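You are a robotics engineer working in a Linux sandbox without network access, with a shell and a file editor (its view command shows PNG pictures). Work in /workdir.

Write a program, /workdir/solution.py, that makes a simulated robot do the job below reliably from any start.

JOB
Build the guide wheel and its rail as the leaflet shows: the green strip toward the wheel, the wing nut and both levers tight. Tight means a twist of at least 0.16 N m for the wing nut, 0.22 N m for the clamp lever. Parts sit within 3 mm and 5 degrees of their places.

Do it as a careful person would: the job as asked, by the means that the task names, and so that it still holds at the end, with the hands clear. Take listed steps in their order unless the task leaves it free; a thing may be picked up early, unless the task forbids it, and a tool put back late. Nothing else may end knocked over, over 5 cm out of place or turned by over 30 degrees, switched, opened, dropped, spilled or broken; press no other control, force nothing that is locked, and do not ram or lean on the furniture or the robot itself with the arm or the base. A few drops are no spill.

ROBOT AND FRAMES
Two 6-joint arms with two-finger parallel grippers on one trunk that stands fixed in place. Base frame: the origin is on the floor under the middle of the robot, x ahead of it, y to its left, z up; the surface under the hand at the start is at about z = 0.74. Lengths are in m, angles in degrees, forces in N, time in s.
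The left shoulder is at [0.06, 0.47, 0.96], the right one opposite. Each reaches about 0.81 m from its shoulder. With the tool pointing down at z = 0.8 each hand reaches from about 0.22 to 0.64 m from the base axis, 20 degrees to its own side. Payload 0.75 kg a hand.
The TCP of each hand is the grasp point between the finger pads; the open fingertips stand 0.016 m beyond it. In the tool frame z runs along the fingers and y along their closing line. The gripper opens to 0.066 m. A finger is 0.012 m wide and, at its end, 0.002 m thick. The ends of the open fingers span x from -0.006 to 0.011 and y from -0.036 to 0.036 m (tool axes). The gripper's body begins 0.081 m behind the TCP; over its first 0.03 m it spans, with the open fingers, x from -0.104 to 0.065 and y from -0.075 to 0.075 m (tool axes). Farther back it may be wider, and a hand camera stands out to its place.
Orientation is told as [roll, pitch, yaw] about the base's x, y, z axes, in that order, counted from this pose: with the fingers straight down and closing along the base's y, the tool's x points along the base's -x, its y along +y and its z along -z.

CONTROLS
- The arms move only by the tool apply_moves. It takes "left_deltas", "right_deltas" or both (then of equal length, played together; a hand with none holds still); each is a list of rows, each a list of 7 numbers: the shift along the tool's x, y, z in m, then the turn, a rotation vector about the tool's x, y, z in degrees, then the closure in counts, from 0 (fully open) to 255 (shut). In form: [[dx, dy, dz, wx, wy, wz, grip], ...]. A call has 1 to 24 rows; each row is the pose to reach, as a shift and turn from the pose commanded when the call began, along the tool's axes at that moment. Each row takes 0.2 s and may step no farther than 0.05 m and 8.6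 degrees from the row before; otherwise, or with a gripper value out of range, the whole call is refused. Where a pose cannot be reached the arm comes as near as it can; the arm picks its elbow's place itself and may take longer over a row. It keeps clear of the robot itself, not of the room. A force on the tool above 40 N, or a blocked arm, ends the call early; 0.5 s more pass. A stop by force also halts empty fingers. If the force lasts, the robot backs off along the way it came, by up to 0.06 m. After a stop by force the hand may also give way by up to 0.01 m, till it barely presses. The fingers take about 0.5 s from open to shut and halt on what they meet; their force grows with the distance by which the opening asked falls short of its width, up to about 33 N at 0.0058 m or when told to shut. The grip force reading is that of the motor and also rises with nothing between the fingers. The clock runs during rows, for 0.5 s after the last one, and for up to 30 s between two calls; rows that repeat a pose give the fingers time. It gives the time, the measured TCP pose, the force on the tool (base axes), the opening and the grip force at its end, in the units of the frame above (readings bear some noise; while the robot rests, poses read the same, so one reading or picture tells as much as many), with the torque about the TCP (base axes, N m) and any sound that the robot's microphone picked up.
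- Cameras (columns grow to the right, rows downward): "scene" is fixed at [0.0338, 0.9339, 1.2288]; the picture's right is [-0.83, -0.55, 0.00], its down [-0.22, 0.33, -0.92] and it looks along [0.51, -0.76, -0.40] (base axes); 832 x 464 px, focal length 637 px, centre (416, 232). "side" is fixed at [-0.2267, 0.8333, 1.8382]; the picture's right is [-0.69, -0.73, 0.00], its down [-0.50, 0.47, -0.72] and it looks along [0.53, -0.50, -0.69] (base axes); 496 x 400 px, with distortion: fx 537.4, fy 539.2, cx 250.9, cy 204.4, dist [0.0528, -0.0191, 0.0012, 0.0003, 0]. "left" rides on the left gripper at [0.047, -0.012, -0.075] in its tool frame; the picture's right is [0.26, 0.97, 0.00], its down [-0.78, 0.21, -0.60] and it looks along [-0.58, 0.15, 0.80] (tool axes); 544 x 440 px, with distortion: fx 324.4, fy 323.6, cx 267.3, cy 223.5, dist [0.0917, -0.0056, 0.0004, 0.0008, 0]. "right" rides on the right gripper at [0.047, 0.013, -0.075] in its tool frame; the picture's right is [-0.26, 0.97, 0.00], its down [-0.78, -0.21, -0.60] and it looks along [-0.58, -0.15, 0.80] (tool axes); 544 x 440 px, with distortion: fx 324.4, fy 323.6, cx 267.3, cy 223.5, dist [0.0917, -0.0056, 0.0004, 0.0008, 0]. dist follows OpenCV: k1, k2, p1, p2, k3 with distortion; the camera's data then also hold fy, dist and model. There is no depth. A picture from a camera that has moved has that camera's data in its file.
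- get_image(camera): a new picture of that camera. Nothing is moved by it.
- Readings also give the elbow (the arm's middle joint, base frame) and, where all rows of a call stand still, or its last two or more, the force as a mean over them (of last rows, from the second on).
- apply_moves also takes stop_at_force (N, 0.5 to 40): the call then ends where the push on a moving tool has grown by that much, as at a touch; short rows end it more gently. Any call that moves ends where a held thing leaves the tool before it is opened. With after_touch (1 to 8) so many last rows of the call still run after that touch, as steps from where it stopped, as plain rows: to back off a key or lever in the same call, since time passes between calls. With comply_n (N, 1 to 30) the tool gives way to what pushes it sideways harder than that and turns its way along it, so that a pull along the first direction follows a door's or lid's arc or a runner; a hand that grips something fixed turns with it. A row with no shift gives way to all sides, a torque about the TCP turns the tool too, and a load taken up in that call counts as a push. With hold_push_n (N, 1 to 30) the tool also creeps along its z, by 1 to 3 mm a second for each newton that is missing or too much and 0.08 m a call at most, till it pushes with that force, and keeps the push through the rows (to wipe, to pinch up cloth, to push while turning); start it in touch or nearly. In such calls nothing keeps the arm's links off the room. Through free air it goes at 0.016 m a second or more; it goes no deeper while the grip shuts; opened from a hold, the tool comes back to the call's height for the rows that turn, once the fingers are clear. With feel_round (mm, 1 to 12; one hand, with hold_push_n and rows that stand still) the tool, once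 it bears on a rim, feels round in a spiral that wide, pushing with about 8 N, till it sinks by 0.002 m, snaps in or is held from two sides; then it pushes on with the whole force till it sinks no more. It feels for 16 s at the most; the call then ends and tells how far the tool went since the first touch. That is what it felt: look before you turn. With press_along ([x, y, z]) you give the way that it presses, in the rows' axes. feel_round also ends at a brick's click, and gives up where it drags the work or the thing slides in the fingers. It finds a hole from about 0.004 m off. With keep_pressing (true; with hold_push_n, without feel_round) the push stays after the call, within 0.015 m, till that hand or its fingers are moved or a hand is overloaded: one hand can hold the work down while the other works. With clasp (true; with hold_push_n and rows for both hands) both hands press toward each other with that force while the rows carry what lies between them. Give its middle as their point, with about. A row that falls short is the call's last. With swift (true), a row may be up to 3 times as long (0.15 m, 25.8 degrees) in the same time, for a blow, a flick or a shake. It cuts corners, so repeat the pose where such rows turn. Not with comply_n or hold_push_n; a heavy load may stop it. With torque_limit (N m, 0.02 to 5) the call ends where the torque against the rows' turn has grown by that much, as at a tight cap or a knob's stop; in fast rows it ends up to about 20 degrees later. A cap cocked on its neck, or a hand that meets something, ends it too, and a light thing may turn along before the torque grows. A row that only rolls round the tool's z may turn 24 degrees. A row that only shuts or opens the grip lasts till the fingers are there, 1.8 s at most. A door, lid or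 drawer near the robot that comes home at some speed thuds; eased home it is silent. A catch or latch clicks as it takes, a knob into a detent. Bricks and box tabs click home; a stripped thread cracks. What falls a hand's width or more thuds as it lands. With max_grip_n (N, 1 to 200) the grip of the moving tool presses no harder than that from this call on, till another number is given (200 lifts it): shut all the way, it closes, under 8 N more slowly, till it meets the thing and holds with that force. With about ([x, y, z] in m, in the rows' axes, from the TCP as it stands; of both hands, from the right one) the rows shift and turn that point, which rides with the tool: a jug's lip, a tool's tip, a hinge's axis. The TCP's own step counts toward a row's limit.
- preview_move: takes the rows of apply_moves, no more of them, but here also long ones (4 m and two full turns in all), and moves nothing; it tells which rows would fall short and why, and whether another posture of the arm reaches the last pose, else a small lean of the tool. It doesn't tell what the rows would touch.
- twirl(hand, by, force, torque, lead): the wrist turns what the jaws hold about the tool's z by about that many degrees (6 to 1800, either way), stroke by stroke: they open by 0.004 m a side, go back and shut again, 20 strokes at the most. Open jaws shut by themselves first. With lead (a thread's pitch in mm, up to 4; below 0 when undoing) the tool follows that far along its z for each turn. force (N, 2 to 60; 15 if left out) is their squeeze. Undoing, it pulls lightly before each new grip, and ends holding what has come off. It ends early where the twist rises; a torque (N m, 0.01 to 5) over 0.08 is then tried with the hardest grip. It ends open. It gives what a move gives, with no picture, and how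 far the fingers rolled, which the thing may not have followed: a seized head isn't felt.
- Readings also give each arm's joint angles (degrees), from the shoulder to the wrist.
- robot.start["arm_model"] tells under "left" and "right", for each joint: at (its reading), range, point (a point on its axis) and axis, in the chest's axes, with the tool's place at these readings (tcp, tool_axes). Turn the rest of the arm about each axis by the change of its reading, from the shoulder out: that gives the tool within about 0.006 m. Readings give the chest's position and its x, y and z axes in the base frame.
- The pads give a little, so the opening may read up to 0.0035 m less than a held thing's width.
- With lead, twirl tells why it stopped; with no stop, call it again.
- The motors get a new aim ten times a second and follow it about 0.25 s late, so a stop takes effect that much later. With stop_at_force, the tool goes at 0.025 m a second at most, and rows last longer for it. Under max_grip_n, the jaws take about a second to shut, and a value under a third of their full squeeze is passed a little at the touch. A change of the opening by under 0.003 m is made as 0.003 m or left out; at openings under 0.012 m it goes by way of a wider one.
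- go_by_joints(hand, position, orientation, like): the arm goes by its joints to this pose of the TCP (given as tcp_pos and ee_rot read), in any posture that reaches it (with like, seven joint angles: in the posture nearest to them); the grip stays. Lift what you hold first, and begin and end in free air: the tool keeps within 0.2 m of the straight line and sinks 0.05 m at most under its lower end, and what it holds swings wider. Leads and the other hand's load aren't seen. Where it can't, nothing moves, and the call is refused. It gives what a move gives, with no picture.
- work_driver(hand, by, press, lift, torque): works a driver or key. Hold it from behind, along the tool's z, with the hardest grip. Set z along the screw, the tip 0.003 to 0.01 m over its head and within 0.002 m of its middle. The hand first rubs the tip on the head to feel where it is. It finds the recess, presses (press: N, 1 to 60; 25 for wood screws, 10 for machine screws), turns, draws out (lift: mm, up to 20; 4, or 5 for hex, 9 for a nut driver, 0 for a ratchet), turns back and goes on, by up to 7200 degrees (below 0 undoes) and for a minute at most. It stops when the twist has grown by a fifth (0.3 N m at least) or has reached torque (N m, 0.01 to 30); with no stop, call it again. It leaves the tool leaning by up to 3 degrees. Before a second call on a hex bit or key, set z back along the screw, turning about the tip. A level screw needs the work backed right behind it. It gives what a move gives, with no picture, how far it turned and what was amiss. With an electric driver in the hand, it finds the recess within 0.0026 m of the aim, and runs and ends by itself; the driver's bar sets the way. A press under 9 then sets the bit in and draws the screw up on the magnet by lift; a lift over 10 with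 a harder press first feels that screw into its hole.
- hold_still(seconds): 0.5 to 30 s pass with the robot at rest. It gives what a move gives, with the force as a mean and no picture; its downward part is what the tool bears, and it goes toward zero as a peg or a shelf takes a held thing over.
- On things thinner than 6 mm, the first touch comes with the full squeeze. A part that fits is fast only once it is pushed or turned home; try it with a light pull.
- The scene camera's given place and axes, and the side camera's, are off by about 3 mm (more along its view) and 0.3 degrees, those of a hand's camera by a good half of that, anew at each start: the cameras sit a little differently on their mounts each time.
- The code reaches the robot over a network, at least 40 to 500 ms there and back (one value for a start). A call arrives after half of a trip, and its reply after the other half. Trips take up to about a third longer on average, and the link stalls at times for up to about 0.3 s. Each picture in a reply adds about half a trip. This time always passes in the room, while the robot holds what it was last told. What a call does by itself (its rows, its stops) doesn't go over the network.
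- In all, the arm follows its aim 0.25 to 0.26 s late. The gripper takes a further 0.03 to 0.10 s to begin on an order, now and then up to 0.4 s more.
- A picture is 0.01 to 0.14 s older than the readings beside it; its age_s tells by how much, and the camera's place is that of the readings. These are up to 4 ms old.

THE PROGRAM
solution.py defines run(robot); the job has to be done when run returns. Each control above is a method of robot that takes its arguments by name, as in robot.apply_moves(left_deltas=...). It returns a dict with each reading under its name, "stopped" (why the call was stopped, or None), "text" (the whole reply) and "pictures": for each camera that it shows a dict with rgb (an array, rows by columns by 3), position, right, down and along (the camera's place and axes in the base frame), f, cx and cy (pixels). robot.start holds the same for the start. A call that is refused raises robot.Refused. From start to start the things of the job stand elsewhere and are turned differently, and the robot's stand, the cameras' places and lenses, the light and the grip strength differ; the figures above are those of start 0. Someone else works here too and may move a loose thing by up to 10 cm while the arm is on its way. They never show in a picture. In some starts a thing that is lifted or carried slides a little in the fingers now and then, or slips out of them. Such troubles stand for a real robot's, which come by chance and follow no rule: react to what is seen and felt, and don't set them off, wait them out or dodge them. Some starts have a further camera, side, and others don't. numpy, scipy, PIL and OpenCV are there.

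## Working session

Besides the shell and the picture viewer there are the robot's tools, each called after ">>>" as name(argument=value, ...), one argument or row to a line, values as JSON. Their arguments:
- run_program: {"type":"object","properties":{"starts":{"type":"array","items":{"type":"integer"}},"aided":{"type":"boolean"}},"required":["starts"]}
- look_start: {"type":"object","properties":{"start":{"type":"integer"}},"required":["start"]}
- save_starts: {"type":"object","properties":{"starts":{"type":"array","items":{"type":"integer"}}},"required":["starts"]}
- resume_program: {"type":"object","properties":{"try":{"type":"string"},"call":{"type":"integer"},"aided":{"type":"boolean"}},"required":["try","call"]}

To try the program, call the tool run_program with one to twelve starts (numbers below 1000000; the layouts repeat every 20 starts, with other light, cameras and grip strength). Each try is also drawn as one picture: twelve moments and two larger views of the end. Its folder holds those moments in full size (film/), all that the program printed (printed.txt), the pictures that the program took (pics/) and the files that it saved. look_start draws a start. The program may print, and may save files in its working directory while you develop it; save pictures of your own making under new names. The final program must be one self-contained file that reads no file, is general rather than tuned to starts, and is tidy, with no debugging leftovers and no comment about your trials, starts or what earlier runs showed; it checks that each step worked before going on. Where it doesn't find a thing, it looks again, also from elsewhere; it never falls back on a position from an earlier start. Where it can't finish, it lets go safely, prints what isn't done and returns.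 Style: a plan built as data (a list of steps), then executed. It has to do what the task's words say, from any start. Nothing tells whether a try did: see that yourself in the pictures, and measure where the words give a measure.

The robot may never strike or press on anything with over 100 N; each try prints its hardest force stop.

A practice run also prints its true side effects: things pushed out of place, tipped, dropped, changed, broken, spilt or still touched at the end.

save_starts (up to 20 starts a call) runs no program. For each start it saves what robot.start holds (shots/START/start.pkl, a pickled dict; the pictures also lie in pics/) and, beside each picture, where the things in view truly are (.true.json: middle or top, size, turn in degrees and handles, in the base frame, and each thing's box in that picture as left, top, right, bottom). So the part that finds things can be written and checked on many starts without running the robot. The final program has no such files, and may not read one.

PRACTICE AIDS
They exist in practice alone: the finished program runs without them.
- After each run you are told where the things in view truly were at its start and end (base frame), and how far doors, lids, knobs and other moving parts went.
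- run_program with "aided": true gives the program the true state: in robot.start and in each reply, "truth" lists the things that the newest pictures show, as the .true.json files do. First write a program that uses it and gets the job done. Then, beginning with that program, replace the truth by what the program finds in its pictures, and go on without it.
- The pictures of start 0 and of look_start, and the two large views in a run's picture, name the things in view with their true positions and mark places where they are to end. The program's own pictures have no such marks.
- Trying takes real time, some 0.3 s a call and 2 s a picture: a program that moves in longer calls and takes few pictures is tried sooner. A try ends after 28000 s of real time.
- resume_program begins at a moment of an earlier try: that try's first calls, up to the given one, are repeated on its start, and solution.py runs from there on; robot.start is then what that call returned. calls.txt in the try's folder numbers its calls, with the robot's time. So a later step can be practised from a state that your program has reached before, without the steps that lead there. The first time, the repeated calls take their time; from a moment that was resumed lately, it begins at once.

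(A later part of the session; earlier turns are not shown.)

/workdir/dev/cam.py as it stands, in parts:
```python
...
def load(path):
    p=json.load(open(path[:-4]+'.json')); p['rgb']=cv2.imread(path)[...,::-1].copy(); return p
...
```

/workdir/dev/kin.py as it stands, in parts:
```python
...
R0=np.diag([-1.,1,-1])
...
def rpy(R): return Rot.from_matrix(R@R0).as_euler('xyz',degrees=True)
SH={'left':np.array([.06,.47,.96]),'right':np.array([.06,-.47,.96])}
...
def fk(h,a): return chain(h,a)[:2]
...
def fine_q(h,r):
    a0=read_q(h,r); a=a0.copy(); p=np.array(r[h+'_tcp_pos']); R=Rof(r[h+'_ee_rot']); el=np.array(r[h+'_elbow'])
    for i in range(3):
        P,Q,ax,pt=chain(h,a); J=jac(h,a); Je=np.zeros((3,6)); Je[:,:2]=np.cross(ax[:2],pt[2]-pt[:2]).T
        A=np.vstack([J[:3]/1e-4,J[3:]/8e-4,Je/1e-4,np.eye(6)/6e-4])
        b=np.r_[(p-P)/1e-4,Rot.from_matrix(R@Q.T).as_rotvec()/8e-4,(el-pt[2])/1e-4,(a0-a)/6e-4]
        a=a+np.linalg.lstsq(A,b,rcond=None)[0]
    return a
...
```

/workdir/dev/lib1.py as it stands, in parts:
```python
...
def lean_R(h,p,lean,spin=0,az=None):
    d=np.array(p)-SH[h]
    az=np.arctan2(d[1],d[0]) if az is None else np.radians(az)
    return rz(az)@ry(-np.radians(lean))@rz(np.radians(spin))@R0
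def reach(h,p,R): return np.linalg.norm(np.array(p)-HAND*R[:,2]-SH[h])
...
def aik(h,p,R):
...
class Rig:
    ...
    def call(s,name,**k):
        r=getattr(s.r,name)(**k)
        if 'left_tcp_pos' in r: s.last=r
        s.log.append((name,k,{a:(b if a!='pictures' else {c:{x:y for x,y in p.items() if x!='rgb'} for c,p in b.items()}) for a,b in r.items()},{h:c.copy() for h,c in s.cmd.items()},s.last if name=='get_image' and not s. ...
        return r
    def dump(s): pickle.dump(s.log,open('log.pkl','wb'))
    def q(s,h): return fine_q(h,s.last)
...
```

```bash
mkdir -p /workdir/src; cd /workdir/src; cat > a_base.py <<'E'
"""Builds the guide wheel and its rail with two arms, guided by the hand cameras."""
import itertools

import cv2
import numpy as np

MM = 1e-3
DEG = np.pi / 180
UP = np.array([0.0, 0.0, 1.0])
HANDS = ("left", "right")


class Trouble(Exception):
    """A step did not work out."""


# ---------------------------------------------------------------- poses

def rx(a):
    c, s = np.cos(a), np.sin(a)
    return np.array([[1, 0, 0], [0, c, -s], [0, s, c]])


def ry(a):
    c, s = np.cos(a), np.sin(a)
    return np.array([[c, 0, s], [0, 1, 0], [-s, 0, c]])


def rz(a):
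    c, s = np.cos(a), np.sin(a)
    return np.array([[c, -s, 0], [s, c, 0], [0, 0, 1]])


def rot(vector):
    return cv2.Rodrigues(np.array(vector, float))[0]


def rotvec(R):
    v = np.array([R[2, 1] - R[1, 2], R[0, 2] - R[2, 0], R[1, 0] - R[0, 1]]) / 2
    sine, cosine = np.linalg.norm(v), (np.trace(R) - 1) / 2
    if cosine < -0.9:
        return cv2.Rodrigues(np.ascontiguousarray(R))[0].ravel()
    return v * np.arctan2(sine, cosine) / max(sine, 1e-12)


def pose(p=(0, 0, 0), R=np.eye(3)):
    T = np.eye(4)
    T[:3, :3], T[:3, 3] = R, p
    return T


def inv(T):
    return pose(-T[:3, :3].T @ T[:3, 3], T[:3, :3].T)


def put(T, points):
    return np.asarray(points, float) @ T[:3, :3].T + T[:3, 3]


def moved(T, shift):
    return pose(T[:3, 3] + shift, T[:3, :3])


def raised(T, height):
    return moved(T, UP * height)


def twisted(T, twist):
    """T turned about its own origin by twist[:3] and shifted by twist[3:], in base axes."""
    return pose(T[:3, 3] + twist[3:], rot(twist[:3]) @ T[:3, :3])


def twist_to(A, B):
    return np.r_[rotvec(B[:3, :3] @ A[:3, :3].T), B[:3, 3] - A[:3, 3]]


def carried(lever):
    """Maps a twist about one point to the same twist about the point that lies lever from it."""
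    M = np.eye(6)
    M[3:, :3] = np.cross(np.eye(3), lever).T
    return M


def unit(v):
    return np.asarray(v, float) / (np.linalg.norm(v, axis=-1, keepdims=True) + 1e-12)


def wrap(angle, period=2 * np.pi):
    return (angle + period / 2) % period - period / 2


def yaw_of(T):
    return np.arctan2(T[1, 0], T[0, 0])


def tilt_of(T):
    return np.arccos(np.clip(T[2, 2], -1, 1))


def spread(turn, shift):
    """Covariance of a twist from standard deviations in degrees and millimetres."""
    return np.diag(np.r_[np.ones(3) * turn * DEG, np.ones(3) * shift * MM] ** 2)


# ---------------------------------------------------------------- arm geometry

TOOL_DOWN = np.diag([-1.0, 1.0, -1.0])
FLANGE = np.array([[0, 0, 1.0], [0, 1, 0], [-1, 0, 0]])
UPPER_ARM, FOREARM, HAND = np.array([0.05955, 0, 0.3]), 0.3, 0.1997
REACH = 0.598
JOINT_LOW = np.array([-170, -100, -80, -170, -100, -170]) * DEG
JOINT_HIGH = np.array([170, 66, 80, 170, 121, 170]) * DEG
JAW = 0.066
CAMERA_MOUNT = {"left": pose([0.04715, -0.01246, -0.0753], rot([-0.5447, -0.4193, 1.2642])),
                "right": pose([0.04715, 0.01246, -0.0753], rot([-0.4488, -0.5830, 1.7603]))}


def chain(shoulder, q):
    """Tool pose, joint axes and points on them."""
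    R1 = rz(q[0])
    R2 = R1 @ ry(q[1])
    R3 = R2 @ ry(q[2])
    R5 = R3 @ rx(q[3]) @ ry(q[4])
    elbow = shoulder + R2 @ UPPER_ARM
    wrist = elbow + FOREARM * R3[:, 0]
    axes = np.array([UP, R1[:, 1], R1[:, 1], R3[:, 0], R5[:, 1], R5[:, 0]])
    points = np.array([shoulder, shoulder, elbow, wrist, wrist, wrist])
    return pose(wrist + HAND * R5[:, 0], R5 @ rx(q[5]) @ FLANGE), axes, points


def jacobian(axes, points, at):
    return np.vstack([axes.T, np.cross(axes, at - points).T])


def postures(shoulder, T, reach):
    """Both wrist solutions for a tool pose, elbow up; none if it is out of reach."""
    w = T[:3, 3] - HAND * T[:3, 2] - shoulder
    out, span, upper = np.hypot(w[0], w[1]), np.linalg.norm(w), np.linalg.norm(UPPER_ARM)
    if not 0.12 < span < reach:
        return []
    rise = np.arctan2(w[2], out) + np.arccos((upper ** 2 + span ** 2 - FOREARM ** 2) / (2 * upper * span))
    q0 = np.arctan2(w[1], w[0])
    q1 = np.pi / 2 - rise - np.arctan2(UPPER_ARM[0], UPPER_ARM[2])
    q2 = np.arctan2(upper * np.sin(rise) - w[2], out - upper * np.cos(rise)) - q1
    M = (rz(q0) @ ry(q1 + q2)).T @ T[:3, :3] @ FLANGE.T
    q3, q4, q5 = np.arctan2(M[1, 0], -M[2, 0]), np.arccos(np.clip(M[0, 0], -1, 1)), np.arctan2(M[0, 1], M[0, 2])
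    return [np.array([q0, q1, q2, q3, q4, q5]), np.array([q0, q1, q2, wrap(q3 + np.pi), -q4, wrap(q5 + np.pi)])]


def weight_arms(axes, points, T):
    """Lever arms that the weights of upper arm, forearm and hand have about each joint."""
    down = np.cross(axes, UP)
    return np.c_[(down @ (points[2] - points[1])) * [1, 1, 0, 0, 0, 0],
                 (down @ (points[3] - points[2])) * [1, 1, 1, 0, 0, 0],
                 down @ (T[:3, 3] - points[3])]


def euler(R):
    M = R @ TOOL_DOWN
    return np.array([np.arctan2(M[2, 1], M[2, 2]), -np.arcsin(np.clip(M[2, 0], -1, 1)), np.arctan2(M[1, 0], M[0, 0])])


def leaning(azimuth, lean):
    """Tool axes with the fingers closing level and pointing lean away from straight down, toward azimuth."""
    return rz(azimuth) @ ry(-lean) @ TOOL_DOWN
E
cd /workdir/dev; cat > sv1.py <<'E'
import sys; sys.path.insert(0,'/workdir/src')
import a_base as B
from lib1 import *
import glob
rows=[]
for f in glob.glob('/workdir/runs/00[78]*/log.pkl'):
    log=pickle.load(open(f,'rb')); prev={}
    for name,k,r,cmd,_ in log:
        if name=='go_by_joints':
            h=k['hand']; q=fine_q(h,r); T,ax,pt=B.chain(SH[h],q); c=cmd[h]
            tau=(ax*(np.cross(pt[3]-pt,r[h+'_force'])+np.array(r[h+'_torque']))).sum(1)
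            if h in prev and np.abs(c-q).max()<.06: rows.append((f,h,c-q,q-prev[h],B.weight_arms(ax,pt,T),tau,ax@np.cross(T[:3,0],[0,0,-1]),q))
            prev[h]=q
print(len(rows))
for j in range(6):
    R=[r for r in rows if abs(r[3][j])>.004 and abs(r[7][4])>.25]
    y=np.degrees([r[2][j] for r in R]); s=np.array([np.sign(r[3][j]) for r in R]); G=np.array([r[4][j] for r in R]); X=np.array([r[6][j] for r in R]); big=np.array([abs(r[3][j])>.06 for r in R]); tau=np.array([r[5][j] for r in R])
    for nm,A in (('a',np.c_[G,X*0,s*0+1,s]),('b',np.c_[G,X,s*0+1,s,s*big,s*np.abs(G.sum(1))]),('t',np.c_[G,X,s*0+1,tau])):
        w=np.linalg.solve(A.T@A+1e-3*np.eye(A.shape[1]),A.T@y); print(j,nm,len(y),w,np.std(y-A@w).round(3))
    print('   bands',[ (k[0][-18:-8],k[1][0],round(float(np.mean([(yy-a@w[:5])*ss for yy,a,ss,r in zip(y,A[:,:5],s,R) if r[:2]==k])),2)) for k in sorted(set(r[:2] for r in R))])
E
python3 sv1.py
```

```text
530
0 a 433 [ 0.    0.    0.    0.   -0.    0.09] 0.128
0 b 433 [ 0.    0.    0.    0.   -0.    0.11 -0.03  0.  ] 0.126
0 t 433 [ 0.    0.    0.    0.    0.   -0.22] 0.146
   bands [('007_start0', 'l', 0.1), ('007_start0', 'r', 0.09), ('007_start8', 'l', 0.07), ('007_start8', 'r', 0.07), ('008_start0', 'l', 0.09), ('008_start0', 'r', 0.13), ('08_start14', 'l', 0.1), ('08_start14', 'r', 0.13), ('008_start8', 'l', 0.06), ('008_start8', 'r', 0.08)]
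1 a 370 [-2.58 -1.13 -1.11  0.   -0.16  0.68] 0.188
1 b 370 [-2.58 -2.23 -1.32  0.04  0.13  0.06  0.05  1.26] 0.15
1 t 370 [-1.99 -1.53 -0.64  0.01 -0.01 -0.34] 0.129
   bands [('007_start0', 'l', 0.65), ('007_start0', 'r', 0.6), ('007_start8', 'l', 0.58), ('007_start8', 'r', 0.58), ('008_start0', 'l', 0.74), ('008_start0', 'r', 0.61), ('08_start14', 'l', 0.68), ('08_start14', 'r', 0.73), ('008_start8', 'l', 0.7), ('008_start8', 'r', 0.64)]
2 a 405 [ 0.   -2.4  -0.59  0.    0.27  0.41] 0.201
2 b 405 [ 0.   -2.   -0.51 -0.02  0.14  0.22  0.13  0.35] 0.19
2 t 405 [ 0.   -2.09  0.1  -0.02  0.14 -0.35] 0.216
   bands [('007_start0', 'l', 0.37), ('007_start0', 'r', 0.43), ('007_start8', 'l', 0.39), ('007_start8', 'r', 0.35), ('008_start0', 'l', 0.38), ('008_start0', 'r', 0.48), ('08_start14', 'l', 0.4), ('08_start14', 'r', 0.53), ('008_start8', 'l', 0.46), ('008_start8', 'r', 0.42)]
3 a 459 [ 0.    0.   -3.    0.   -0.02  0.15] 0.243
3 b 459 [ 0.    0.   -2.82  0.06 -0.02  0.15  0.02 -0.12] 0.241
3 t 459 [ 0.    0.   -3.11  0.07 -0.02 -1.34] 0.251
   bands [('007_start0', 'l', 0.15), ('007_start0', 'r', 0.18), ('007_start8', 'l', 0.17), ('007_start8', 'r', 0.14), ('008_start0', 'l', 0.12), ('008_start0', 'r', 0.13), ('08_start14', 'l', 0.13), ('08_start14', 'r', 0.17), ('008_start8', 'l', 0.15), ('008_start8', 'r', 0.12)]
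4 a 437 [ 0.    0.   -0.99  0.   -0.03  0.21] 0.199
4 b 437 [ 0.    0.   -1.    0.06 -0.    0.2   0.06 -0.12] 0.195
4 t 437 [ 0.    0.   -1.26  0.06  0.01 -0.76] 0.206
   bands [('007_start0', 'l', 0.25), ('007_start0', 'r', 0.21), ('007_start8', 'l', 0.22), ('007_start8', 'r', 0.23), ('008_start0', 'l', 0.27), ('008_start0', 'r', 0.2), ('08_start14', 'l', 0.2), ('08_start14', 'r', 0.16), ('008_start8', 'l', 0.24), ('008_start8', 'r', 0.2)]
5 a 453 [ 0.    0.   -0.    0.    0.04  0.17] 0.302
5 b 453 [ 0.    0.   -0.    0.09  0.04  0.1   0.16 -0.  ] 0.291
5 t 453 [ 0.    0.    0.   -0.1   0.05 -0.47] 0.344
   bands [('007_start0', 'l', 0.09), ('007_start0', 'r', 0.16), ('007_start8', 'l', 0.12), ('007_start8', 'r', 0.17), ('008_start0', 'l', 0.17), ('008_start0', 'r', 0.24), ('08_start14', 'l', 0.13), ('08_start14', 'r', 0.3), ('008_start8', 'l', 0.15), ('008_start8', 'r', 0.23)]
```

```bash
cd /workdir; head -20 runs/007_start0/printed.txt; cat > solution.py <<'E'
import sys; sys.path.insert(0,'/workdir/dev')
from lib1 import *
def run(robot):
    g=Rig(robot); rng=np.random.default_rng(1)
    def joints(h,a):
        p,R=fk(h,a); g.cmd[h]=a.copy(); s=-1 if h=='left' else 1; d=np.degrees(a)
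        return g.call('go_by_joints',hand=h,position=list(map(float,p)),orientation=list(map(float,rpy(R))),like=[float(v) for v in (s*d[0],d[1],0,d[2]+90,s*d[3],d[4],s*d[5])])
    for h in ('right','left'):
        sg=1 if h=='left' else -1
        joints(h,aik(h,[0.42,sg*0.3,.93],rz(-sg*.3)@R0))
        for grip in (0,64,128,192,255,0):
            g.call('apply_moves',**{h+'_deltas':[[0,0,0,0,0,0,grip]]*4}); print(grip,g.last[h+'_grip_width'],g.last[h+'_finger_force'])
            g.call('get_image',camera=h)
        for i in range(25):
            while 1:
                p=np.array([rng.uniform(.3,.68),sg*rng.uniform(0.0,.55),rng.uniform(.92,1.05)])
                R=lean_R(h,p,rng.uniform(0,50),rng.uniform(-60,60))
                R=rz(rng.uniform(-.5,.5))@R
                if 0.3<reach(h,p,R)<0.592: break
            a=aik(h,p,R)
            try:
                joints(h,a)
                for k in range(2):
                    joints(h,a+np.radians(rng.uniform(-1.5,1.5,6)))
            except robot.Refused as e: print('refused',p,np.degrees(a),e)
        joints(h,aik(h,[0.3,sg*0.45,1.0],R0))
    h='right'; p=np.array([0.55,-0.15,0.95]); R=lean_R(h,p,30); a=aik(h,p,R); joints(h,a-.05)
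    for i in range(24):
        c=a+np.radians(.03*i); joints(h,c); print(i,g.last['clock'],np.degrees(g.q(h)-a))
    for i in range(24):
        c=a+np.radians(.03*(24+i)); g.rows(h,[c]); print('r',i,g.last['clock'],np.degrees(g.q(h)-a))
    g.dump()
E
```

```text
5 3.0 pos [ 7.92  4.35 15.24] rot [-0.29  2.14  0.02] [13.7, 7.4, -1.1] [-0.07, 0.32, 0.01]
5.3 4.0 pos [ 7.99  4.44 15.16] rot [-0.29  2.15  0.02] [13.1, 8.5, -0.5] [-0.05, 0.25, -0.02]
5.6 5.1 pos [ 8.08  4.51 15.11] rot [-0.25  2.15 -0.02] [8.9, 5.3, -1.6] [0.02, 0.18, 0.01]
5.9 6.2 pos [ 8.06  4.51 14.99] rot [-0.25  2.14 -0.02] [8.6, 5.0, -1.8] [-0.01, 0.2, -0.04]
6.2 7.3 pos [ 7.7   4.97 14.82] rot [-0.25  2.08  0.1 ] [7.2, 4.2, -1.9] [0.08, 0.12, -0.05]
6.5 8.3 pos [ 7.65  5.03 14.74] rot [-0.24  2.06  0.05] [7.9, 4.8, -2.1] [0.04, 0.13, -0.02]
6.8 9.5 pos [ 7.57  5.03 14.61] rot [-0.25  2.05  0.05] [7.4, 4.0, -2.6] [0.04, 0.11, -0.04]
7.1 10.6 pos [ 7.72  5.72 14.35] rot [-0.21  2.03  0.06] [7.5, 5.0, -1.4] [-0.01, 0.2, -0.01]
7.4 11.7 pos [ 7.7   5.86 14.28] rot [-0.21  2.02  0.01] [7.7, 4.3, -1.4] [-0.02, 0.24, -0.04]
8 12.7 pos [ 7.86  6.62 14.22] rot [-0.24  2.03  0.02] [7.3, 3.8, -1.8] [0.01, 0.14, 0.0]
9 13.8 pos [ 7.79  7.59 14.3 ] rot [-0.27  2.02  0.08] [7.6, 3.3, 0.2] [0.06, 0.12, -0.03]
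10 14.9 pos [ 7.82  8.73 13.75] rot [-0.21  1.97 -0.01] [6.2, 4.2, -1.2] [0.06, 0.1, 0.0]
11 15.9 pos [ 7.88  9.84 13.76] rot [-0.25  1.97 -0.02] [6.9, 4.0, -1.4] [0.06, 0.07, -0.03]
12 17.0 pos [ 7.76 10.39 13.56] rot [-0.21  1.95  0.02] [6.2, 3.6, -1.7] [0.04, 0.06, 0.0]
13 18.1 pos [ 7.65 11.48 13.42] rot [-0.26  1.9   0.02] [5.7, 2.7, -2.1] [0.13, 0.0, 0.03]
```

>>> run_program(
  starts=[0],
)

```text
start 0: the program ran to its end; ended at 304 s after 227 calls; force stops 0; side effects: none; picture: runs/009_start0/film.png
truly, at the start (base frame, m): bronze bush middle [0.598, -0.293, 0.747], turned 45.0 degrees; wheel disc middle [0.427, 0.284, 0.765], turned -8.0 degrees; wheel tyre middle [0.697, 0.314, 0.758], turned 126.0 degrees; wheel hub middle [0.612, 0.506, 0.759], turned -145.0 degrees; ball bearing middle [0.457, -0.197, 0.748], turned 131.0 degrees; black spacer middle [0.392, 0.447, 0.746], turned 92.0 degrees; guide rail middle [0.414, -0.01, 0.748], turned -72.0 degrees; post sleeve middle [0.727, -0.249, 0.761], turned 106.0 degrees; post sleeve middle [0.608, -0.159, 0.761], turned -164.0 degrees; wing nut middle [0.474, 0.481, 0.752], turned 76.0 degrees; clamp lever middle [0.533, -0.444, 0.752], turned 165.0 degrees; clamp lever middle [0.693, -0.415, 0.752], turned -139.0 degrees
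truly, at the end (base frame, m): bronze bush middle [0.598, -0.293, 0.747], turned 45.0 degrees; wheel disc middle [0.427, 0.284, 0.765], turned -8.0 degrees; wheel tyre middle [0.697, 0.314, 0.758], turned 126.0 degrees; wheel hub middle [0.612, 0.506, 0.759], turned -145.0 degrees; ball bearing middle [0.457, -0.197, 0.748], turned 131.0 degrees; black spacer middle [0.392, 0.447, 0.746], turned 92.0 degrees; guide rail middle [0.414, -0.01, 0.748], turned -72.0 degrees; post sleeve middle [0.727, -0.249, 0.761], turned 106.0 degrees; post sleeve middle [0.608, -0.159, 0.761], turned -164.0 degrees; wing nut middle [0.474, 0.481, 0.752], turned 76.0 degrees; clamp lever middle [0.533, -0.444, 0.752], turned 165.0 degrees; clamp lever middle [0.693, -0.415, 0.752], turned -139.0 degrees; leaflet middle [0.916, -0.014, 0.873], turned -90.0 degrees
0 0.066 0.2
64 0.049 0.1
128 0.033 0.2
192 0.016 0.0
255 0.0 25.7
0 0.066 0.1
0 0.066 0.0
64 0.049 0.0
128 0.033 0.0
192 0.016 0.2
255 0.0 25.7
0 0.0659 0.0
0 253.2 [ 0.16  0.44 -0.22 -0.29  0.16 -0.37]
1 254.3 [ 0.17  0.48  0.25  0.01  0.13 -0.28]
2 255.4 [ 0.16  0.48  0.31  0.    0.09 -0.28]
3 256.4 [ 0.16  0.51  0.57 -0.03 -0.09 -0.09]
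4 257.5 [ 0.15  0.51  0.62 -0.03 -0.19 -0.09]
5 258.6 [ 0.16  0.52  0.61 -0.03  0.19 -0.09]
6 259.6 [ 0.16  0.53  0.62 -0.03  0.18 -0.09]
7 260.7 [ 0.13  0.7   0.64  0.42  0.37 -0.21]
8 261.8 [ 0.12  0.71  0.66  0.51  0.38 -0.27]
9 262.8 [ 0.12  0.71  0.67  0.51  0.38 -0.27]
10 263.9 [ 0.13  0.76  0.63  0.54  0.41 -0.27]
11 264.9 [ 0.13  0.78  0.65  0.54  0.4  -0.27]
12 266.0 [ 0.17  0.8   0.67  0.46  0.34 -0.17]
13 267.1 [ 0.19  0.8   0.71  0.48  0.46 -0.08]
14 268.1 [ 0.21  0.85  0.75  0.48  0.47 -0.07]
15 269.2 [0.25 0.87 0.76 0.41 0.49 0.03]
16 270.3 [0.27 0.9  0.86 0.42 0.45 0.03]
17 271.4 [0.32 1.05 0.78 0.79 0.88 0.11]
18 272.4 [0.34 1.1  0.76 0.69 0.82 0.21]
19 273.5 [0.37 1.1  0.79 0.68 0.73 0.41]
20 274.6 [0.39 1.11 0.83 0.7  0.75 0.42]
21 275.6 [0.43 1.11 0.88 0.63 0.7  0.51]
22 276.7 [0.46 1.21 0.93 0.63 0.88 0.62]
23 277.8 [0.51 1.24 0.91 0.59 0.89 0.71]
r 0 278.9 [0.54 1.25 0.92 0.58 0.91 0.72]
r 1 279.9 [0.69 1.25 0.97 0.53 0.93 0.91]
r 2 281.0 [0.74 1.27 1.15 0.45 0.8  1.01]
r 3 282.0 [0.78 1.26 1.2  0.45 0.66 1.02]
r 4 283.1 [0.81 1.31 1.16 0.89 0.77 1.02]
r 5 284.2 [0.8  1.34 1.2  0.89 0.79 1.01]
r 6 285.3 [0.8  1.38 1.17 0.89 0.79 1.01]
r 7 286.3 [0.8  1.39 1.19 0.9  0.81 1.01]
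r 8 287.4 [0.8  1.4  1.23 0.89 0.81 1.01]
r 9 288.5 [0.81 1.55 1.27 1.02 0.91 0.79]
r 10 289.6 [0.81 1.65 1.23 1.02 1.34 0.89]
r 11 290.7 [0.94 1.68 1.17 1.   1.43 1.01]
r 12 291.7 [1.04 1.64 1.22 0.89 1.41 1.13]
r 13 292.8 [1.05 1.67 1.24 0.9  1.27 1.13]
r 14 293.9 [1.11 1.66 1.54 0.89 1.09 1.22]
r 15 295.1 [1.17 1.66 1.86 0.83 0.92 1.31]
r 16 296.1 [1.26 1.7  1.83 0.8  0.94 1.42]
r 17 297.2 [1.26 1.69 1.88 0.8  0.9  1.42]
r 18 298.3 [1.27 1.7  1.91 1.28 1.49 1.41]
r 19 299.3 [1.27 1.74 1.87 1.28 1.51 1.41]
r 20 300.4 [1.27 1.79 1.89 1.28 1.51 1.41]
r 21 301.4 [1.25 1.83 1.87 1.32 1.44 1.39]
r 22 302.5 [1.25 1.83 1.91 1.32 1.28 1.39]
r 23 303.6 [1.26 1.83 1.93 1.32 1.28 1.39]
```

```bash
cd /workdir/dev; cat > sv2.py <<'E'
from lib1 import *
log=pickle.load(open('/workdir/runs/009_start0/log.pkl','rb')); h='right'
np.set_printoptions(precision=2,suppress=True,linewidth=220)
for name,k,r,cmd,_ in log[-48:]:
    p,R=fk(h,cmd[h]); P,Q=fk(h,fine_q(h,r))
    print(p*1e3,rpy(R),'|',P*1e3,rpy(Q),'|',Rot.from_matrix(R).as_quat()*100,Rot.from_matrix(Q).as_quat()*100)
print(log[-30][2]['text']); print(log[-3][2]['text'])
E
python3 sv2.py; sed -i 's/00\[78\]/009/' sv1.py; python3 sv1.py | grep -v bands
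```

```text
[ 550. -150.  950.] [  0.   -30.    33.15] | [ 549.82 -149.    946.74] [ -0.53 -29.62  33.96] | [-27.55  92.58   7.38  24.81] [-28.12  92.5    7.04  24.58]
[ 549.6  -149.8   949.44] [  0.05 -29.91  33.12] | [ 547.72 -149.45  943.15] [ -0.15 -29.13  33.63] | [-27.55  92.6    7.4   24.72] [-27.97  92.66   7.15  24.11]
[ 549.21 -149.61  948.87] [  0.1  -29.82  33.09] | [ 547.63 -149.58  942.78] [ -0.15 -29.11  33.63] | [-27.54  92.63   7.41  24.64] [-27.97  92.66   7.15  24.09]
[ 548.81 -149.41  948.31] [  0.15 -29.73  33.06] | [ 547.23 -150.    941.15] [ -0.08 -29.02  33.42] | [-27.53  92.65   7.42  24.56] [-27.82  92.73   7.14  24.02]
[ 548.41 -149.22  947.75] [  0.2  -29.64  33.03] | [ 547.3  -150.    940.88] [ -0.08 -29.06  33.42] | [-27.53  92.67   7.43  24.47] [-27.82  92.72   7.15  24.05]
[ 548.01 -149.02  947.19] [  0.25 -29.55  33.  ] | [ 546.33 -150.56  940.21] [ -0.08 -28.68  33.43] | [-27.52  92.69   7.45  24.39] [-27.85  92.8    7.06  23.74]
[ 547.61 -148.83  946.63] [  0.3  -29.46  32.98] | [ 546.32 -150.57  940.13] [ -0.08 -28.67  33.43] | [-27.51  92.72   7.46  24.31] [-27.85  92.8    7.06  23.73]
[ 547.21 -148.64  946.07] [  0.35 -29.37  32.95] | [ 545.25 -150.3   937.93] [  0.35 -28.29  33.18] | [-27.51  92.74   7.47  24.22] [-27.76  92.91   7.26  23.34]
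[ 546.81 -148.45  945.51] [  0.4  -29.28  32.92] | [ 545.1  -150.26  937.66] [  0.42 -28.25  33.16] | [-27.5   92.76   7.49  24.14] [-27.76  92.92   7.3   23.29]
[ 546.4  -148.25  944.95] [  0.45 -29.19  32.89] | [ 545.03 -150.26  937.57] [  0.42 -28.24  33.17] | [-27.49  92.79   7.5   24.06] [-27.76  92.92   7.3   23.28]
[ 546.   -148.06  944.39] [  0.5  -29.1   32.87] | [ 545.   -150.11  937.28] [  0.44 -28.19  33.16] | [-27.49  92.81   7.51  23.97] [-27.77  92.93   7.31  23.24]
[ 545.6  -147.87  943.83] [  0.55 -29.01  32.84] | [ 544.97 -150.13  937.04] [  0.44 -28.18  33.16] | [-27.48  92.83   7.52  23.89] [-27.77  92.93   7.3   23.22]
[ 545.2  -147.68  943.27] [  0.6  -28.92  32.81] | [ 544.89 -149.85  936.8 ] [  0.41 -28.2   33.15] | [-27.47  92.85   7.53  23.81] [-27.75  92.93   7.29  23.25]
[ 544.79 -147.49  942.72] [  0.64 -28.83  32.78] | [ 544.29 -149.95  936.26] [  0.49 -28.03  33.05] | [-27.47  92.88   7.55  23.72] [-27.69  92.99   7.28  23.1 ]
[ 544.39 -147.31  942.16] [  0.69 -28.73  32.76] | [ 543.97 -149.93  935.52] [  0.48 -27.93  33.06] | [-27.46  92.9    7.56  23.64] [-27.71  93.     7.26  23.02]
[ 543.98 -147.12  941.6 ] [  0.74 -28.64  32.73] | [ 543.78 -149.8   935.21] [  0.46 -27.88  33.05] | [-27.45  92.92   7.57  23.56] [-27.7   93.02   7.22  22.99]
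[ 543.57 -146.93  941.05] [  0.79 -28.55  32.7 ] | [ 543.37 -149.82  934.32] [  0.47 -27.79  33.06] | [-27.45  92.94   7.58  23.47] [-27.71  93.03   7.21  22.91]
[ 543.17 -146.74  940.49] [  0.84 -28.46  32.68] | [ 541.68 -149.19  932.58] [  0.91 -27.28  32.73] | [-27.44  92.96   7.59  23.39] [-27.56  93.19   7.39  22.4 ]
[ 542.76 -146.56  939.94] [  0.88 -28.37  32.65] | [ 541.93 -149.07  932.33] [  0.86 -27.31  32.72] | [-27.43  92.99   7.61  23.31] [-27.54  93.19   7.35  22.45]
[ 542.35 -146.37  939.38] [  0.93 -28.28  32.62] | [ 541.93 -148.79  932.25] [  0.95 -27.37  32.52] | [-27.43  93.01   7.62  23.22] [-27.4   93.22   7.4   22.48]
[ 541.94 -146.19  938.83] [  0.98 -28.19  32.6 ] | [ 541.52 -148.65  931.87] [  0.97 -27.3   32.53] | [-27.42  93.03   7.63  23.14] [-27.41  93.23   7.4   22.42]
[ 541.53 -146.    938.28] [  1.03 -28.1   32.57] | [ 541.35 -148.52  931.68] [  0.94 -27.3   32.52] | [-27.41  93.05   7.64  23.06] [-27.39  93.23   7.38  22.43]
[ 541.12 -145.82  937.72] [  1.07 -28.01  32.55] | [ 540.49 -148.72  930.06] [  1.   -26.97  32.43] | [-27.4   93.07   7.65  22.97] [-27.35  93.31   7.32  22.16]
[ 540.71 -145.64  937.17] [  1.12 -27.92  32.52] | [ 540.31 -148.42  929.78] [  0.99 -26.94  32.41] | [-27.4   93.1    7.66  22.89] [-27.34  93.32   7.31  22.13]
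[ 540.3  -145.45  936.62] [  1.16 -27.82  32.49] | [ 540.05 -148.23  929.58] [  0.99 -26.9   32.43] | [-27.39  93.12   7.67  22.81] [-27.35  93.33   7.31  22.1 ]
[ 539.89 -145.27  936.07] [  1.21 -27.73  32.47] | [ 539.08 -147.24  929.29] [  1.03 -26.84  32.41] | [-27.38  93.14   7.68  22.72] [-27.35  93.34   7.32  22.04]
[ 539.48 -145.09  935.52] [  1.26 -27.64  32.44] | [ 538.56 -147.24  928.15] [  0.99 -26.78  32.41] | [-27.38  93.16   7.7   22.64] [-27.34  93.36   7.27  22.  ]
[ 539.07 -144.91  934.97] [  1.3  -27.55  32.42] | [ 538.5  -146.79  928.05] [  1.   -26.86  32.44] | [-27.37  93.18   7.71  22.56] [-27.36  93.33   7.3   22.07]
[ 538.65 -144.73  934.42] [  1.35 -27.46  32.39] | [ 537.5  -145.72  927.64] [  1.47 -26.73  32.13] | [-27.36  93.2    7.72  22.47] [-27.21  93.4    7.6   21.86]
[ 538.24 -144.55  933.87] [  1.39 -27.37  32.37] | [ 537.38 -145.91  927.07] [  1.46 -26.65  32.13] | [-27.35  93.22   7.73  22.39] [-27.21  93.42   7.57  21.8 ]
[ 537.83 -144.37  933.32] [  1.44 -27.28  32.34] | [ 537.44 -145.87  926.8 ] [  1.47 -26.63  32.13] | [-27.35  93.25   7.74  22.3 ] [-27.21  93.42   7.57  21.78]
[ 537.41 -144.19  932.77] [  1.48 -27.18  32.32] | [ 537.31 -145.9   926.6 ] [  1.47 -26.59  32.13] | [-27.34  93.27   7.75  22.22] [-27.21  93.43   7.56  21.75]
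[ 536.99 -144.02  932.22] [  1.53 -27.09  32.29] | [ 537.15 -146.07  926.17] [  1.46 -26.53  32.13] | [-27.33  93.29   7.76  22.14] [-27.21  93.44   7.54  21.7 ]
[ 536.58 -143.84  931.68] [  1.57 -27.    32.27] | [ 536.46 -146.04  924.36] [  1.48 -26.25  32.29] | [-27.32  93.31   7.77  22.05] [-27.36  93.46   7.53  21.46]
[ 536.16 -143.66  931.13] [  1.62 -26.91  32.24] | [ 535.41 -146.7   922.9 ] [  1.52 -25.75  32.19] | [-27.32  93.33   7.78  21.97] [-27.31  93.57   7.42  21.05]
[ 535.74 -143.49  930.58] [  1.66 -26.82  32.22] | [ 534.67 -145.64  922.89] [  1.55 -25.69  32.22] | [-27.31  93.35   7.79  21.89] [-27.34  93.58   7.43  20.99]
[ 535.33 -143.31  930.04] [  1.7  -26.73  32.19] | [ 534.15 -145.15  922.99] [  1.49 -25.7   32.26] | [-27.3   93.37   7.8   21.8 ] [-27.36  93.57   7.4   21.01]
[ 534.91 -143.14  929.49] [  1.75 -26.63  32.17] | [ 534.34 -144.86  922.73] [  1.5  -25.79  32.26] | [-27.29  93.39   7.81  21.72] [-27.36  93.55   7.43  21.08]
[ 534.49 -142.96  928.95] [  1.79 -26.54  32.14] | [ 533.33 -144.84  921.18] [  1.53 -25.68  32.24] | [-27.29  93.41   7.82  21.63] [-27.35  93.58   7.42  20.99]
[ 534.07 -142.79  928.4 ] [  1.84 -26.45  32.12] | [ 532.31 -145.1   919.35] [  1.5  -25.53  32.23] | [-27.28  93.44   7.83  21.55] [-27.34  93.61   7.36  20.87]
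[ 533.65 -142.62  927.86] [  1.88 -26.36  32.1 ] | [ 531.84 -144.34  919.12] [  1.52 -25.5   32.23] | [-27.27  93.46   7.84  21.47] [-27.35  93.61   7.37  20.84]
[ 533.23 -142.45  927.32] [  1.92 -26.27  32.07] | [ 531.76 -144.39  918.91] [  1.52 -25.49  32.23] | [-27.26  93.48   7.85  21.38] [-27.35  93.61   7.37  20.83]
[ 532.81 -142.28  926.77] [  1.97 -26.17  32.05] | [ 529.39 -144.49  917.77] [  1.99 -24.84  31.91] | [-27.26  93.5    7.85  21.3 ] [-27.2   93.78   7.54  20.21]
[ 532.39 -142.1   926.23] [  2.01 -26.08  32.02] | [ 529.44 -144.37  917.63] [  1.99 -24.83  31.92] | [-27.25  93.52   7.86  21.21] [-27.21  93.78   7.54  20.2 ]
[ 531.96 -141.93  925.69] [  2.05 -25.99  32.  ] | [ 529.34 -144.44  917.01] [  1.99 -24.76  31.92] | [-27.24  93.54   7.87  21.13] [-27.21  93.79   7.53  20.15]
[ 531.54 -141.76  925.15] [  2.09 -25.9   31.98] | [ 529.62 -144.43  916.79] [  2.02 -24.8   31.88] | [-27.23  93.56   7.88  21.05] [-27.18  93.79   7.55  20.17]
[ 531.12 -141.6   924.61] [  2.14 -25.8   31.95] | [ 529.87 -144.18  916.82] [  2.03 -24.93  31.88] | [-27.23  93.58   7.89  20.96] [-27.18  93.77   7.59  20.27]
[ 530.69 -141.43  924.07] [  2.18 -25.71  31.93] | [ 529.78 -144.19  916.65] [  2.03 -24.91  31.88] | [-27.22  93.6    7.9   20.88] [-27.18  93.77   7.59  20.26]
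clock: 272.4
left_tcp_pos: [0.2989, 0.4496, 0.9959]
left_ee_rot: [-0.1, 0.9, 0.1]
left_force: [2.4, -0.5, -0.5]
left_torque: [-0.05, -0.12, 0.03]
left_grip_width: 0.0659
left_finger_force: 0.0
left_joint angles: [4.7, -20.6, 0.0, 123.3, 0.2, 78.2, 4.7]
left_elbow: [0.01, 0.4739, 1.2621]
right_tcp_pos: [0.5419, -0.1492, 0.9325]
right_ee_rot: [0.9, -27.3, 32.7]
right_force: [-1.6, -1.0, 2.4]
right_torque: [-0.07, 0.29, -0.04]
right_grip_width: 0.066
right_finger_force: 0.0
right_joint angles: [33.5, 29.3, 0.0, 76.7, 0.7, 46.7, 0.2]
right_elbow: [0.226, -0.3599, 1.192]
chest position: [0.0, 0.0, 0.9599]
chest axes: [[1.0, 0.0, 0.0], [0.0, 1.0, 0.0], [0.0, 0.0, 1.0]]
clock: 301.4
left_tcp_pos: [0.2984, 0.4498, 0.9965]
left_ee_rot: [-0.1, 0.8, 0.1]
left_force: [0.4, 0.5, -0.8]
left_torque: [0.0, -0.01, 0.04]
left_grip_width: 0.0659
left_finger_force: 0.1
left_joint angles: [4.7, -20.8, 0.0, 123.3, 0.2, 78.2, 4.7]
left_elbow: [0.01, 0.4739, 1.2621]
right_tcp_pos: [0.5295, -0.1444, 0.9168]
right_ee_rot: [2.0, -24.8, 31.9]
right_force: [0.6, 0.6, 3.1]
right_torque: [-0.24, 0.2, 0.01]
right_grip_width: 0.066
right_finger_force: 0.0
right_joint angles: [34.4, 30.1, 0.0, 77.7, 1.3, 47.3, 1.4]
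right_elbow: [0.2269, -0.3561, 1.19]
right joints allow a turn about the tool's z of: [170.0, -170.0]
chest position: [0.0, 0.0, 0.9599]
chest axes: [[1.0, 0.0, 0.0], [0.0, 1.0, 0.0], [0.0, 0.0, 1.0]]
177
0 a 123 [ 0.    0.    0.    0.   -0.03  0.09] 0.138
0 b 123 [ 0.    0.    0.    0.   -0.03  0.11 -0.07  0.  ] 0.134
0 t 123 [ 0.    0.    0.    0.   -0.03 -0.24] 0.154
1 a 105 [-2.45 -1.18 -1.28  0.   -0.16  0.66] 0.152
1 b 105 [-2.66 -2.48 -1.47  0.06  0.22  0.09  0.03  1.28] 0.11
1 t 105 [-2.06 -0.89 -0.86  0.06 -0.13 -0.35] 0.121
2 a 108 [ 0.   -2.5  -0.36  0.    0.27  0.43] 0.182
2 b 108 [ 0.   -1.92 -0.18 -0.02  0.08  0.31  0.14  0.19] 0.169
2 t 108 [ 0.   -3.35 -0.26 -0.04  0.49 -0.34] 0.194
3 a 135 [ 0.    0.   -4.04  0.    0.    0.13] 0.269
3 b 135 [ 0.    0.   -3.22  0.05 -0.    0.09  0.12  0.41] 0.263
3 t 135 [ 0.    0.   -3.96  0.04  0.01 -1.43] 0.263
4 a 128 [ 0.    0.   -1.37  0.   -0.03  0.24] 0.202
4 b 128 [ 0.    0.   -0.92  0.11  0.02  0.21  0.15 -0.23] 0.188
4 t 128 [ 0.    0.   -1.5   0.05  0.01 -0.84] 0.201
5 a 134 [ 0.    0.    0.    0.   -0.01  0.11] 0.309
5 b 134 [ 0.    0.    0.    0.17 -0.01  0.08  0.1  -0.  ] 0.303
5 t 134 [ 0.    0.    0.    0.09 -0.01  0.39] 0.326
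```

```bash
cd /workdir/dev; cat > sv3.py <<'E'
import sys; sys.path.insert(0,'/workdir/src')
import a_base as B
from lib1 import *
import glob
K=np.array([.22,.34,.3,1.4,.8,1.2])
for hh in ('right','left'):
  D=[]
  for f in ['/workdir/runs/009_start0/log.pkl','/workdir/runs/007_start0/log.pkl']:
    log=pickle.load(open(f,'rb'))
    for name,k,r,cmd,_ in log:
        if name=='go_by_joints' and k['hand']==hh:
            h=k['hand']; q=fine_q(h,r); T,ax,pt=B.chain(SH[h],q); c=cmd[h]
            tau=(ax*(np.cross(pt[3]-pt,r[h+'_force'])+np.array(r[h+'_torque']))).sum(1); G=B.weight_arms(ax,pt,T)
            s=np.array([0,G[1]@[-2,-1.5,-.64],G[2]@[0,-2.1,0]+.14,-3.1*G[3,2],-1.3*G[4,2],0])-K*tau
            if np.abs(c-q).max()<.06: D.append((c,q+np.radians(s)))
  C=[fk(hh,d[0]) for d in D]; E=[fk(hh,d[1]) for d in D]
  print(hh,len(D),'pos err',np.std([e[0]-c[0] for c,e in zip(C,E)],0)*1e3,'rot err',np.degrees(np.std([Rot.from_matrix(e[1]@c[1].T).as_rotvec() for c,e in zip(C,E)],0)),'tool',np.degrees(np.std([Rot.from_matrix(c[1].T@e[1]).as_rotvec() for c,e in zip(C,E)],0)),'joint',np.degrees(np.std([d[1]-d[0] for d in D],0)))
  reps={'joint':None,'pos':lambda T:T[0]*10,'euler':lambda T:np.radians(rpy(T[1])),'eulR':lambda T:Rot.from_matrix(T[1]).as_euler('xyz'),'rv':lambda T:Rot.from_matrix(T[1]).as_rotvec(),'rv0':lambda T:Rot.from_matrix(T[1]@R0).as_rotvec(),'quat':lambda T:2*Rot.from_matrix(T[1]).as_quat(canonical=True),'mat':lambda T:T[1].ravel()}
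  for n,fn in reps.items():
    v=np.array([fn(c) for c in C]) if fn else np.array([d[0] for d in D]); e=(np.array([fn(c) for c in E]) if fn else np.array([d[1] for d in D]))-v; out=[]
    for j in range(v.shape[1]):
        ok=np.abs(e[:,j])<.05; ee=e[ok,j]-e[ok,j].mean(); fr=np.arange(30,900,.05); z=np.abs(np.exp(2j*np.pi*np.outer(fr,v[ok,j]))@ee)/len(ee)/ee.std(); out.append('%.5f:%.2f'%(1/fr[z.argmax()],z.max()))
    print('  ',n,*out)
E
python3 sv3.py
```

```text
right 192 pos err [0.77 1.03 1.17] rot err [0.17 0.2  0.23] tool [0.14 0.19 0.25] joint [0.16 0.11 0.18 0.35 0.2  0.41]
   joint 0.00371:0.26 0.00441:0.21 0.00562:0.23 0.01132:0.23 0.00463:0.19 0.00258:0.19
   pos 0.00394:0.22 0.00184:0.25 0.00176:0.23
   euler 0.00183:0.25 0.00153:0.24 0.01245:0.27
   eulR 0.00183:0.23 0.00153:0.24 0.01244:0.27
   rv 0.00968:0.28 0.00886:0.24 0.01657:0.27
   rv0 0.00206:0.27 0.00174:0.22 0.00178:0.27
   quat 0.00506:0.26 0.00326:0.28 0.01336:0.27 0.00242:0.21
   mat 0.03279:0.22 0.02203:0.33 0.00170:0.20 0.01483:0.29 0.00494:0.28 0.00205:0.27 0.00123:0.22 0.00634:0.22 0.00649:0.27
left 153 pos err [0.7  1.01 1.09] rot err [0.17 0.21 0.22] tool [0.17 0.2  0.23] joint [0.16 0.14 0.19 0.3  0.21 0.37]
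   joint 0.00490:0.27 0.00174:0.23 0.00168:0.25 0.01522:0.25 0.00115:0.24 0.00157:0.25
   pos 0.00872:0.28 0.01353:0.29 0.02522:0.24
   euler 0.00172:0.25 0.00253:0.27 0.00272:0.32
   eulR 0.00808:0.27 0.00253:0.27 0.00274:0.32
   rv 0.01571:0.29 0.00313:0.30 0.00204:0.24
   rv0 0.00190:0.26 0.00113:0.30 0.02304:0.28
   quat 0.00453:0.30 0.00275:0.25 0.00112:0.23 0.00212:0.29
   mat 0.00176:0.23 0.00142:0.27 0.00137:0.25 0.00951:0.31 0.00662:0.26 0.00126:0.24 0.00124:0.31 0.02053:0.26 0.00437:0.24
```

```bash
cd /workdir/src; cat > b_arm.py <<'E'
from a_base import *  # DEV


# ---------------------------------------------------------------- moving the arms

# Joint servos: degrees of sag per metre of lever arm, at rest, per N m of load, and their friction band.
SAG = np.array([[0, 0, 0], [-2.6, -2.3, -1.35], [0, -2.0, -0.45], [0, 0, -3.0], [0, 0, -1.05], [0, 0, 0]]) * DEG
SAG_AT_REST = np.array([0, 0.15, 0.12, 0, 0, 0]) * DEG
SOFTNESS = np.array([0.22, 0.35, 0.3, 1.4, 0.8, 1.0]) * DEG
BAND = np.array([0.1, 0.08, 0.3, 0.15, 0.22, 0.15]) * DEG
BAND_UNDER_LOAD = np.array([0, 1.27, 0.3, 0, 0, 0]) * DEG
# What is unknown about an arm: joint zeros, flex under its own weight, and how its camera sits.
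UNKNOWN = np.r_[[3 * DEG] * 6, [0.6 * DEG] * 4, [0.2 * DEG] * 3, [1.7 * MM] * 3]


class Arm:
    """One arm: its readings, its calibration, and commands that allow for sag and friction."""

    def __init__(self, rig, side):
        self.rig, self.side = rig, side
        self.sign = 1 if side == "left" else -1
        start = rig.robot.start
        self.shoulder = np.add(start["chest position"], start["arm_model"][side]["point"][1])
        self.errors = np.zeros(len(UNKNOWN))
        self.trim = np.zeros(6)
        self.way = np.zeros(6)
        self.load = 0.0
        self.closure = 0
        self.held = None
        self.read(start)
        self.aim = self.q.copy()
        self.command = chain(self.shoulder, self.q)[0]

    def read(self, reply):
        """Takes the readings in; the joint angles are refined with the finer pose readings."""
        side, flip = self.side, -self.sign
        a = np.radians(reply[side + "_joint angles"])
        coarse = np.array([flip * a[0], a[1], a[3] - np.pi / 2, flip * a[4], a[5], flip * a[6]])
        roll, pitch, yaw = np.radians(reply[side + "_ee_rot"])
        told = pose(reply[side + "_tcp_pos"], rz(yaw) @ ry(pitch) @ rx(roll) @ TOOL_DOWN)
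        T, axes, points = chain(self.shoulder, coarse)
        weight = np.r_[[1 / 8e-4] * 3, [1e4] * 6, [1 / 6e-4] * 6]
        elbow = jacobian(axes, points, points[2])[3:] * [1, 1, 0, 0, 0, 0]
        A = np.vstack([jacobian(axes, points, T[:3, 3]), elbow, np.eye(6)])
        b = np.r_[twist_to(T, told), reply[side + "_elbow"] - points[2], np.zeros(6)]
        self.q = coarse + np.linalg.lstsq(A * weight[:, None], b * weight, rcond=None)[0]
        self.opening = reply[side + "_grip_width"]
        self.force, self.torque = np.array(reply[side + "_force"]), np.array(reply[side + "_torque"])

    def error_terms(self, q):
        """Maps the first ten unknowns to joint errors."""
        T, axes, points = chain(self.shoulder, q)
        arms = weight_arms(axes, points, T).sum(1)
        return np.c_[np.eye(6), np.diag(arms)[:, 1:5]]

    def true_joints(self, q):
        return q + self.error_terms(q) @ self.errors[:10]

    def tool_at(self, q):
        return chain(self.shoulder, self.true_joints(q))[0]

    @property
    def tool(self):
        return self.tool_at(self.q)

    @property
    def mount(self):
        return twisted(CAMERA_MOUNT[self.side], self.errors[10:])

    def camera_at(self, q):
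        """Camera pose at joint readings q, and how it changes with the unknowns."""
        T, axes, points = chain(self.shoulder, self.true_joints(q))
        camera = T @ self.mount
        by_joints = jacobian(axes, points, camera[:3, 3])
        return camera, np.c_[by_joints @ self.error_terms(q), np.kron(np.eye(2), T[:3, :3])], by_joints

    def solutions(self, T, reach=REACH):
        found = [q - self.error_terms(q) @ self.errors[:10] for q in postures(self.shoulder, T, reach)]
        return [q for q in found if (q > JOINT_LOW).all() and (q < JOINT_HIGH).all()]

    def joints_for(self, T, near, reach=REACH + 4 * MM):
        found = self.solutions(T, reach)
        q = min(found, key=lambda q: np.abs(q - near).sum(), default=None)
        if q is None:
            raise Trouble(f"the {self.side} arm cannot reach a pose")
        return q

    def lead(self, q, way):
        """The pose to command so that joints that travel the given way come to rest at q."""
        T, axes, points = chain(self.shoulder, q)
        arms = weight_arms(axes, points, T)
        borne = self.load * jacobian(axes, points, T[:3, 3])[5]
        band = BAND + BAND_UNDER_LOAD * np.abs(arms.sum(1))
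        return q + (SAG * arms).sum(1) + SAG_AT_REST + SOFTNESS * borne + band * way + self.trim

    def go(self, q):
        """Goes by the joints, through free air."""
        self.way = np.sign(q - self.q)
        self.trim *= np.exp(-np.abs(q - self.aim).sum() / 0.5)
        c = self.lead(q, self.way)
        T, flip = chain(self.shoulder, c)[0], -self.sign
        like = np.degrees([flip * c[0], c[1], 0, c[2] + np.pi / 2, flip * c[3], c[4], flip * c[5]])
        self.rig.call("go_by_joints", hand=self.side, position=T[:3, 3].tolist(),
                      orientation=np.degrees(euler(T[:3, :3])).tolist(), like=like.tolist())
        self.aim, self.command = q.copy(), T

    def through(self, poses):
        """Joint readings for a row of tool poses."""
        path = [self.aim]
        for T in poses:
            path.append(self.joints_for(T, path[-1]))
        return path[1:]

    def line(self, goal, step=20 * MM, turn=6 * DEG):
        """Poses on the straight way from the last aim to goal."""
        start = self.tool_at(self.aim)
        twist = twist_to(start, goal)
        n = int(max(np.linalg.norm(twist[3:]) / step, np.linalg.norm(twist[:3]) / turn)) + 1
        return [twisted(start, twist * (i + 1) / n) for i in range(n)]

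    def commands(self, path):
        """Poses to command for a path of joint readings."""
        out, last = [], self.q if len(path) == 1 else self.aim
        for q in path:
            travel = q - last
            self.way = np.where(np.abs(travel) > 0.02 * DEG, np.sign(travel), self.way)
            out.append(chain(self.shoulder, self.lead(q, self.way))[0])
            last = q
        self.aim = path[-1].copy()
        return out

    def rows(self, commands):
        base, self.command = inv(self.command), commands[-1]
        steps = [base @ T for T in commands]
        return [[*T[:3, 3].tolist(), *np.degrees(rotvec(T[:3, :3])).tolist(), self.closure] for T in steps]

    def play(self, poses, **options):
        return self.rig.play({self: self.through(poses)}, **options)

    def slide(self, goal, step=20 * MM, **options):
        return self.play(self.line(goal, step), **options)

    def learn(self, gain=0.7):
        self.trim = np.clip(self.trim + gain * (self.aim - self.q), -1.2 * DEG, 1.2 * DEG)

    def settle(self, goal, within=0.6 * MM, height=2.5 * MM, point=(0, 0, 0), tries=8):
        """Corrects in free air till the given point of the tool is where goal wants it."""
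        for _ in range(tries):
            miss = put(goal, point) - put(self.tool, point)
            if np.hypot(*miss[:2]) < within and abs(miss[2]) < height:
                break
            self.learn()
            self.play([goal])
        return put(goal, point) - put(self.tool, point)

    def jaws(self, opening):
        self.closure = int(round(255 * np.clip(1 - opening / JAW, 0, 1)))
        self.rig.call("apply_moves", **{self.side + "_deltas": self.rows([self.command] * 3)})


class Rig:
    """The robot's controls, with both arms kept up to date."""

    def __init__(self, robot):
        self.robot = robot
        self.arms = {side: Arm(self, side) for side in HANDS}

    def call(self, control, **arguments):
        try:
            reply = getattr(self.robot, control)(**arguments)
        except self.robot.Refused as refusal:
            raise Trouble(f"{control} was refused: {refusal}") from None
        if "left_tcp_pos" in reply:
            for arm in self.arms.values():
                arm.read(reply)
        return reply

    def play(self, paths, **options):
        """Plays joint paths of equal length together; tells why they were stopped, if they were."""
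        commands = {arm: arm.commands(path) for arm, path in paths.items()}
        for i in range(0, max(map(len, paths.values())), 24):
            rows = {arm.side + "_deltas": arm.rows(poses[i:i + 24]) for arm, poses in commands.items()}
            stopped = self.call("apply_moves", **rows, **options)["stopped"]
            if stopped:
                for arm in paths:
                    arm.go(arm.q)
                return stopped
        return None
E
cd /workdir/dev; cat > harness.py <<'E'
import sys,pickle,time
sys.path.insert(0,'/workdir/src'); sys.path.insert(0,'/workdir/dev')
import numpy as np
np.set_printoptions(precision=2,suppress=True,linewidth=200)
E
cd ..; cat > solution.py <<'E'
import sys; sys.path.insert(0,'/workdir/dev')
from harness import *
from b_arm import *
def run(robot):
    rig=Rig(robot); rng=np.random.default_rng(1); E=[]
    for h,arm in rig.arms.items():
        sg=arm.sign
        for grip in (.066,):
            pass
        for i in range(12):
            while 1:
                p=np.array([rng.uniform(.45,.62),sg*rng.uniform(0.02,.2),rng.uniform(.92,.95)]); d=p-arm.shoulder
                T=pose(p,leaning(np.arctan2(d[1],d[0])+rng.uniform(-.4,.4),rng.uniform(25,45)*DEG))
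                q=arm.solutions(raised(T,.03))
                if q and abs(q[0][4])>.3: break
            arm.go(q[0]); arm.slide(T,10*MM); e=[(T[:3,3]-arm.tool[:3,3])*1e3]
            for k in range(5):
                arm.learn(); arm.play([T]); e.append((T[:3,3]-arm.tool[:3,3])*1e3)
            T=raised(T,-.012); arm.slide(T,4*MM); e.append((T[:3,3]-arm.tool[:3,3])*1e3)
            e=np.array(e)@rz(np.arctan2(d[1],d[0])); E.append(e); print(h[0],*e.round(1))
        arm.go(arm.solutions(pose([.3,sg*.45,1],TOOL_DOWN))[0])
    print(np.sqrt((np.array(E)**2).mean(0)))
E
```

```text
(no output)
```

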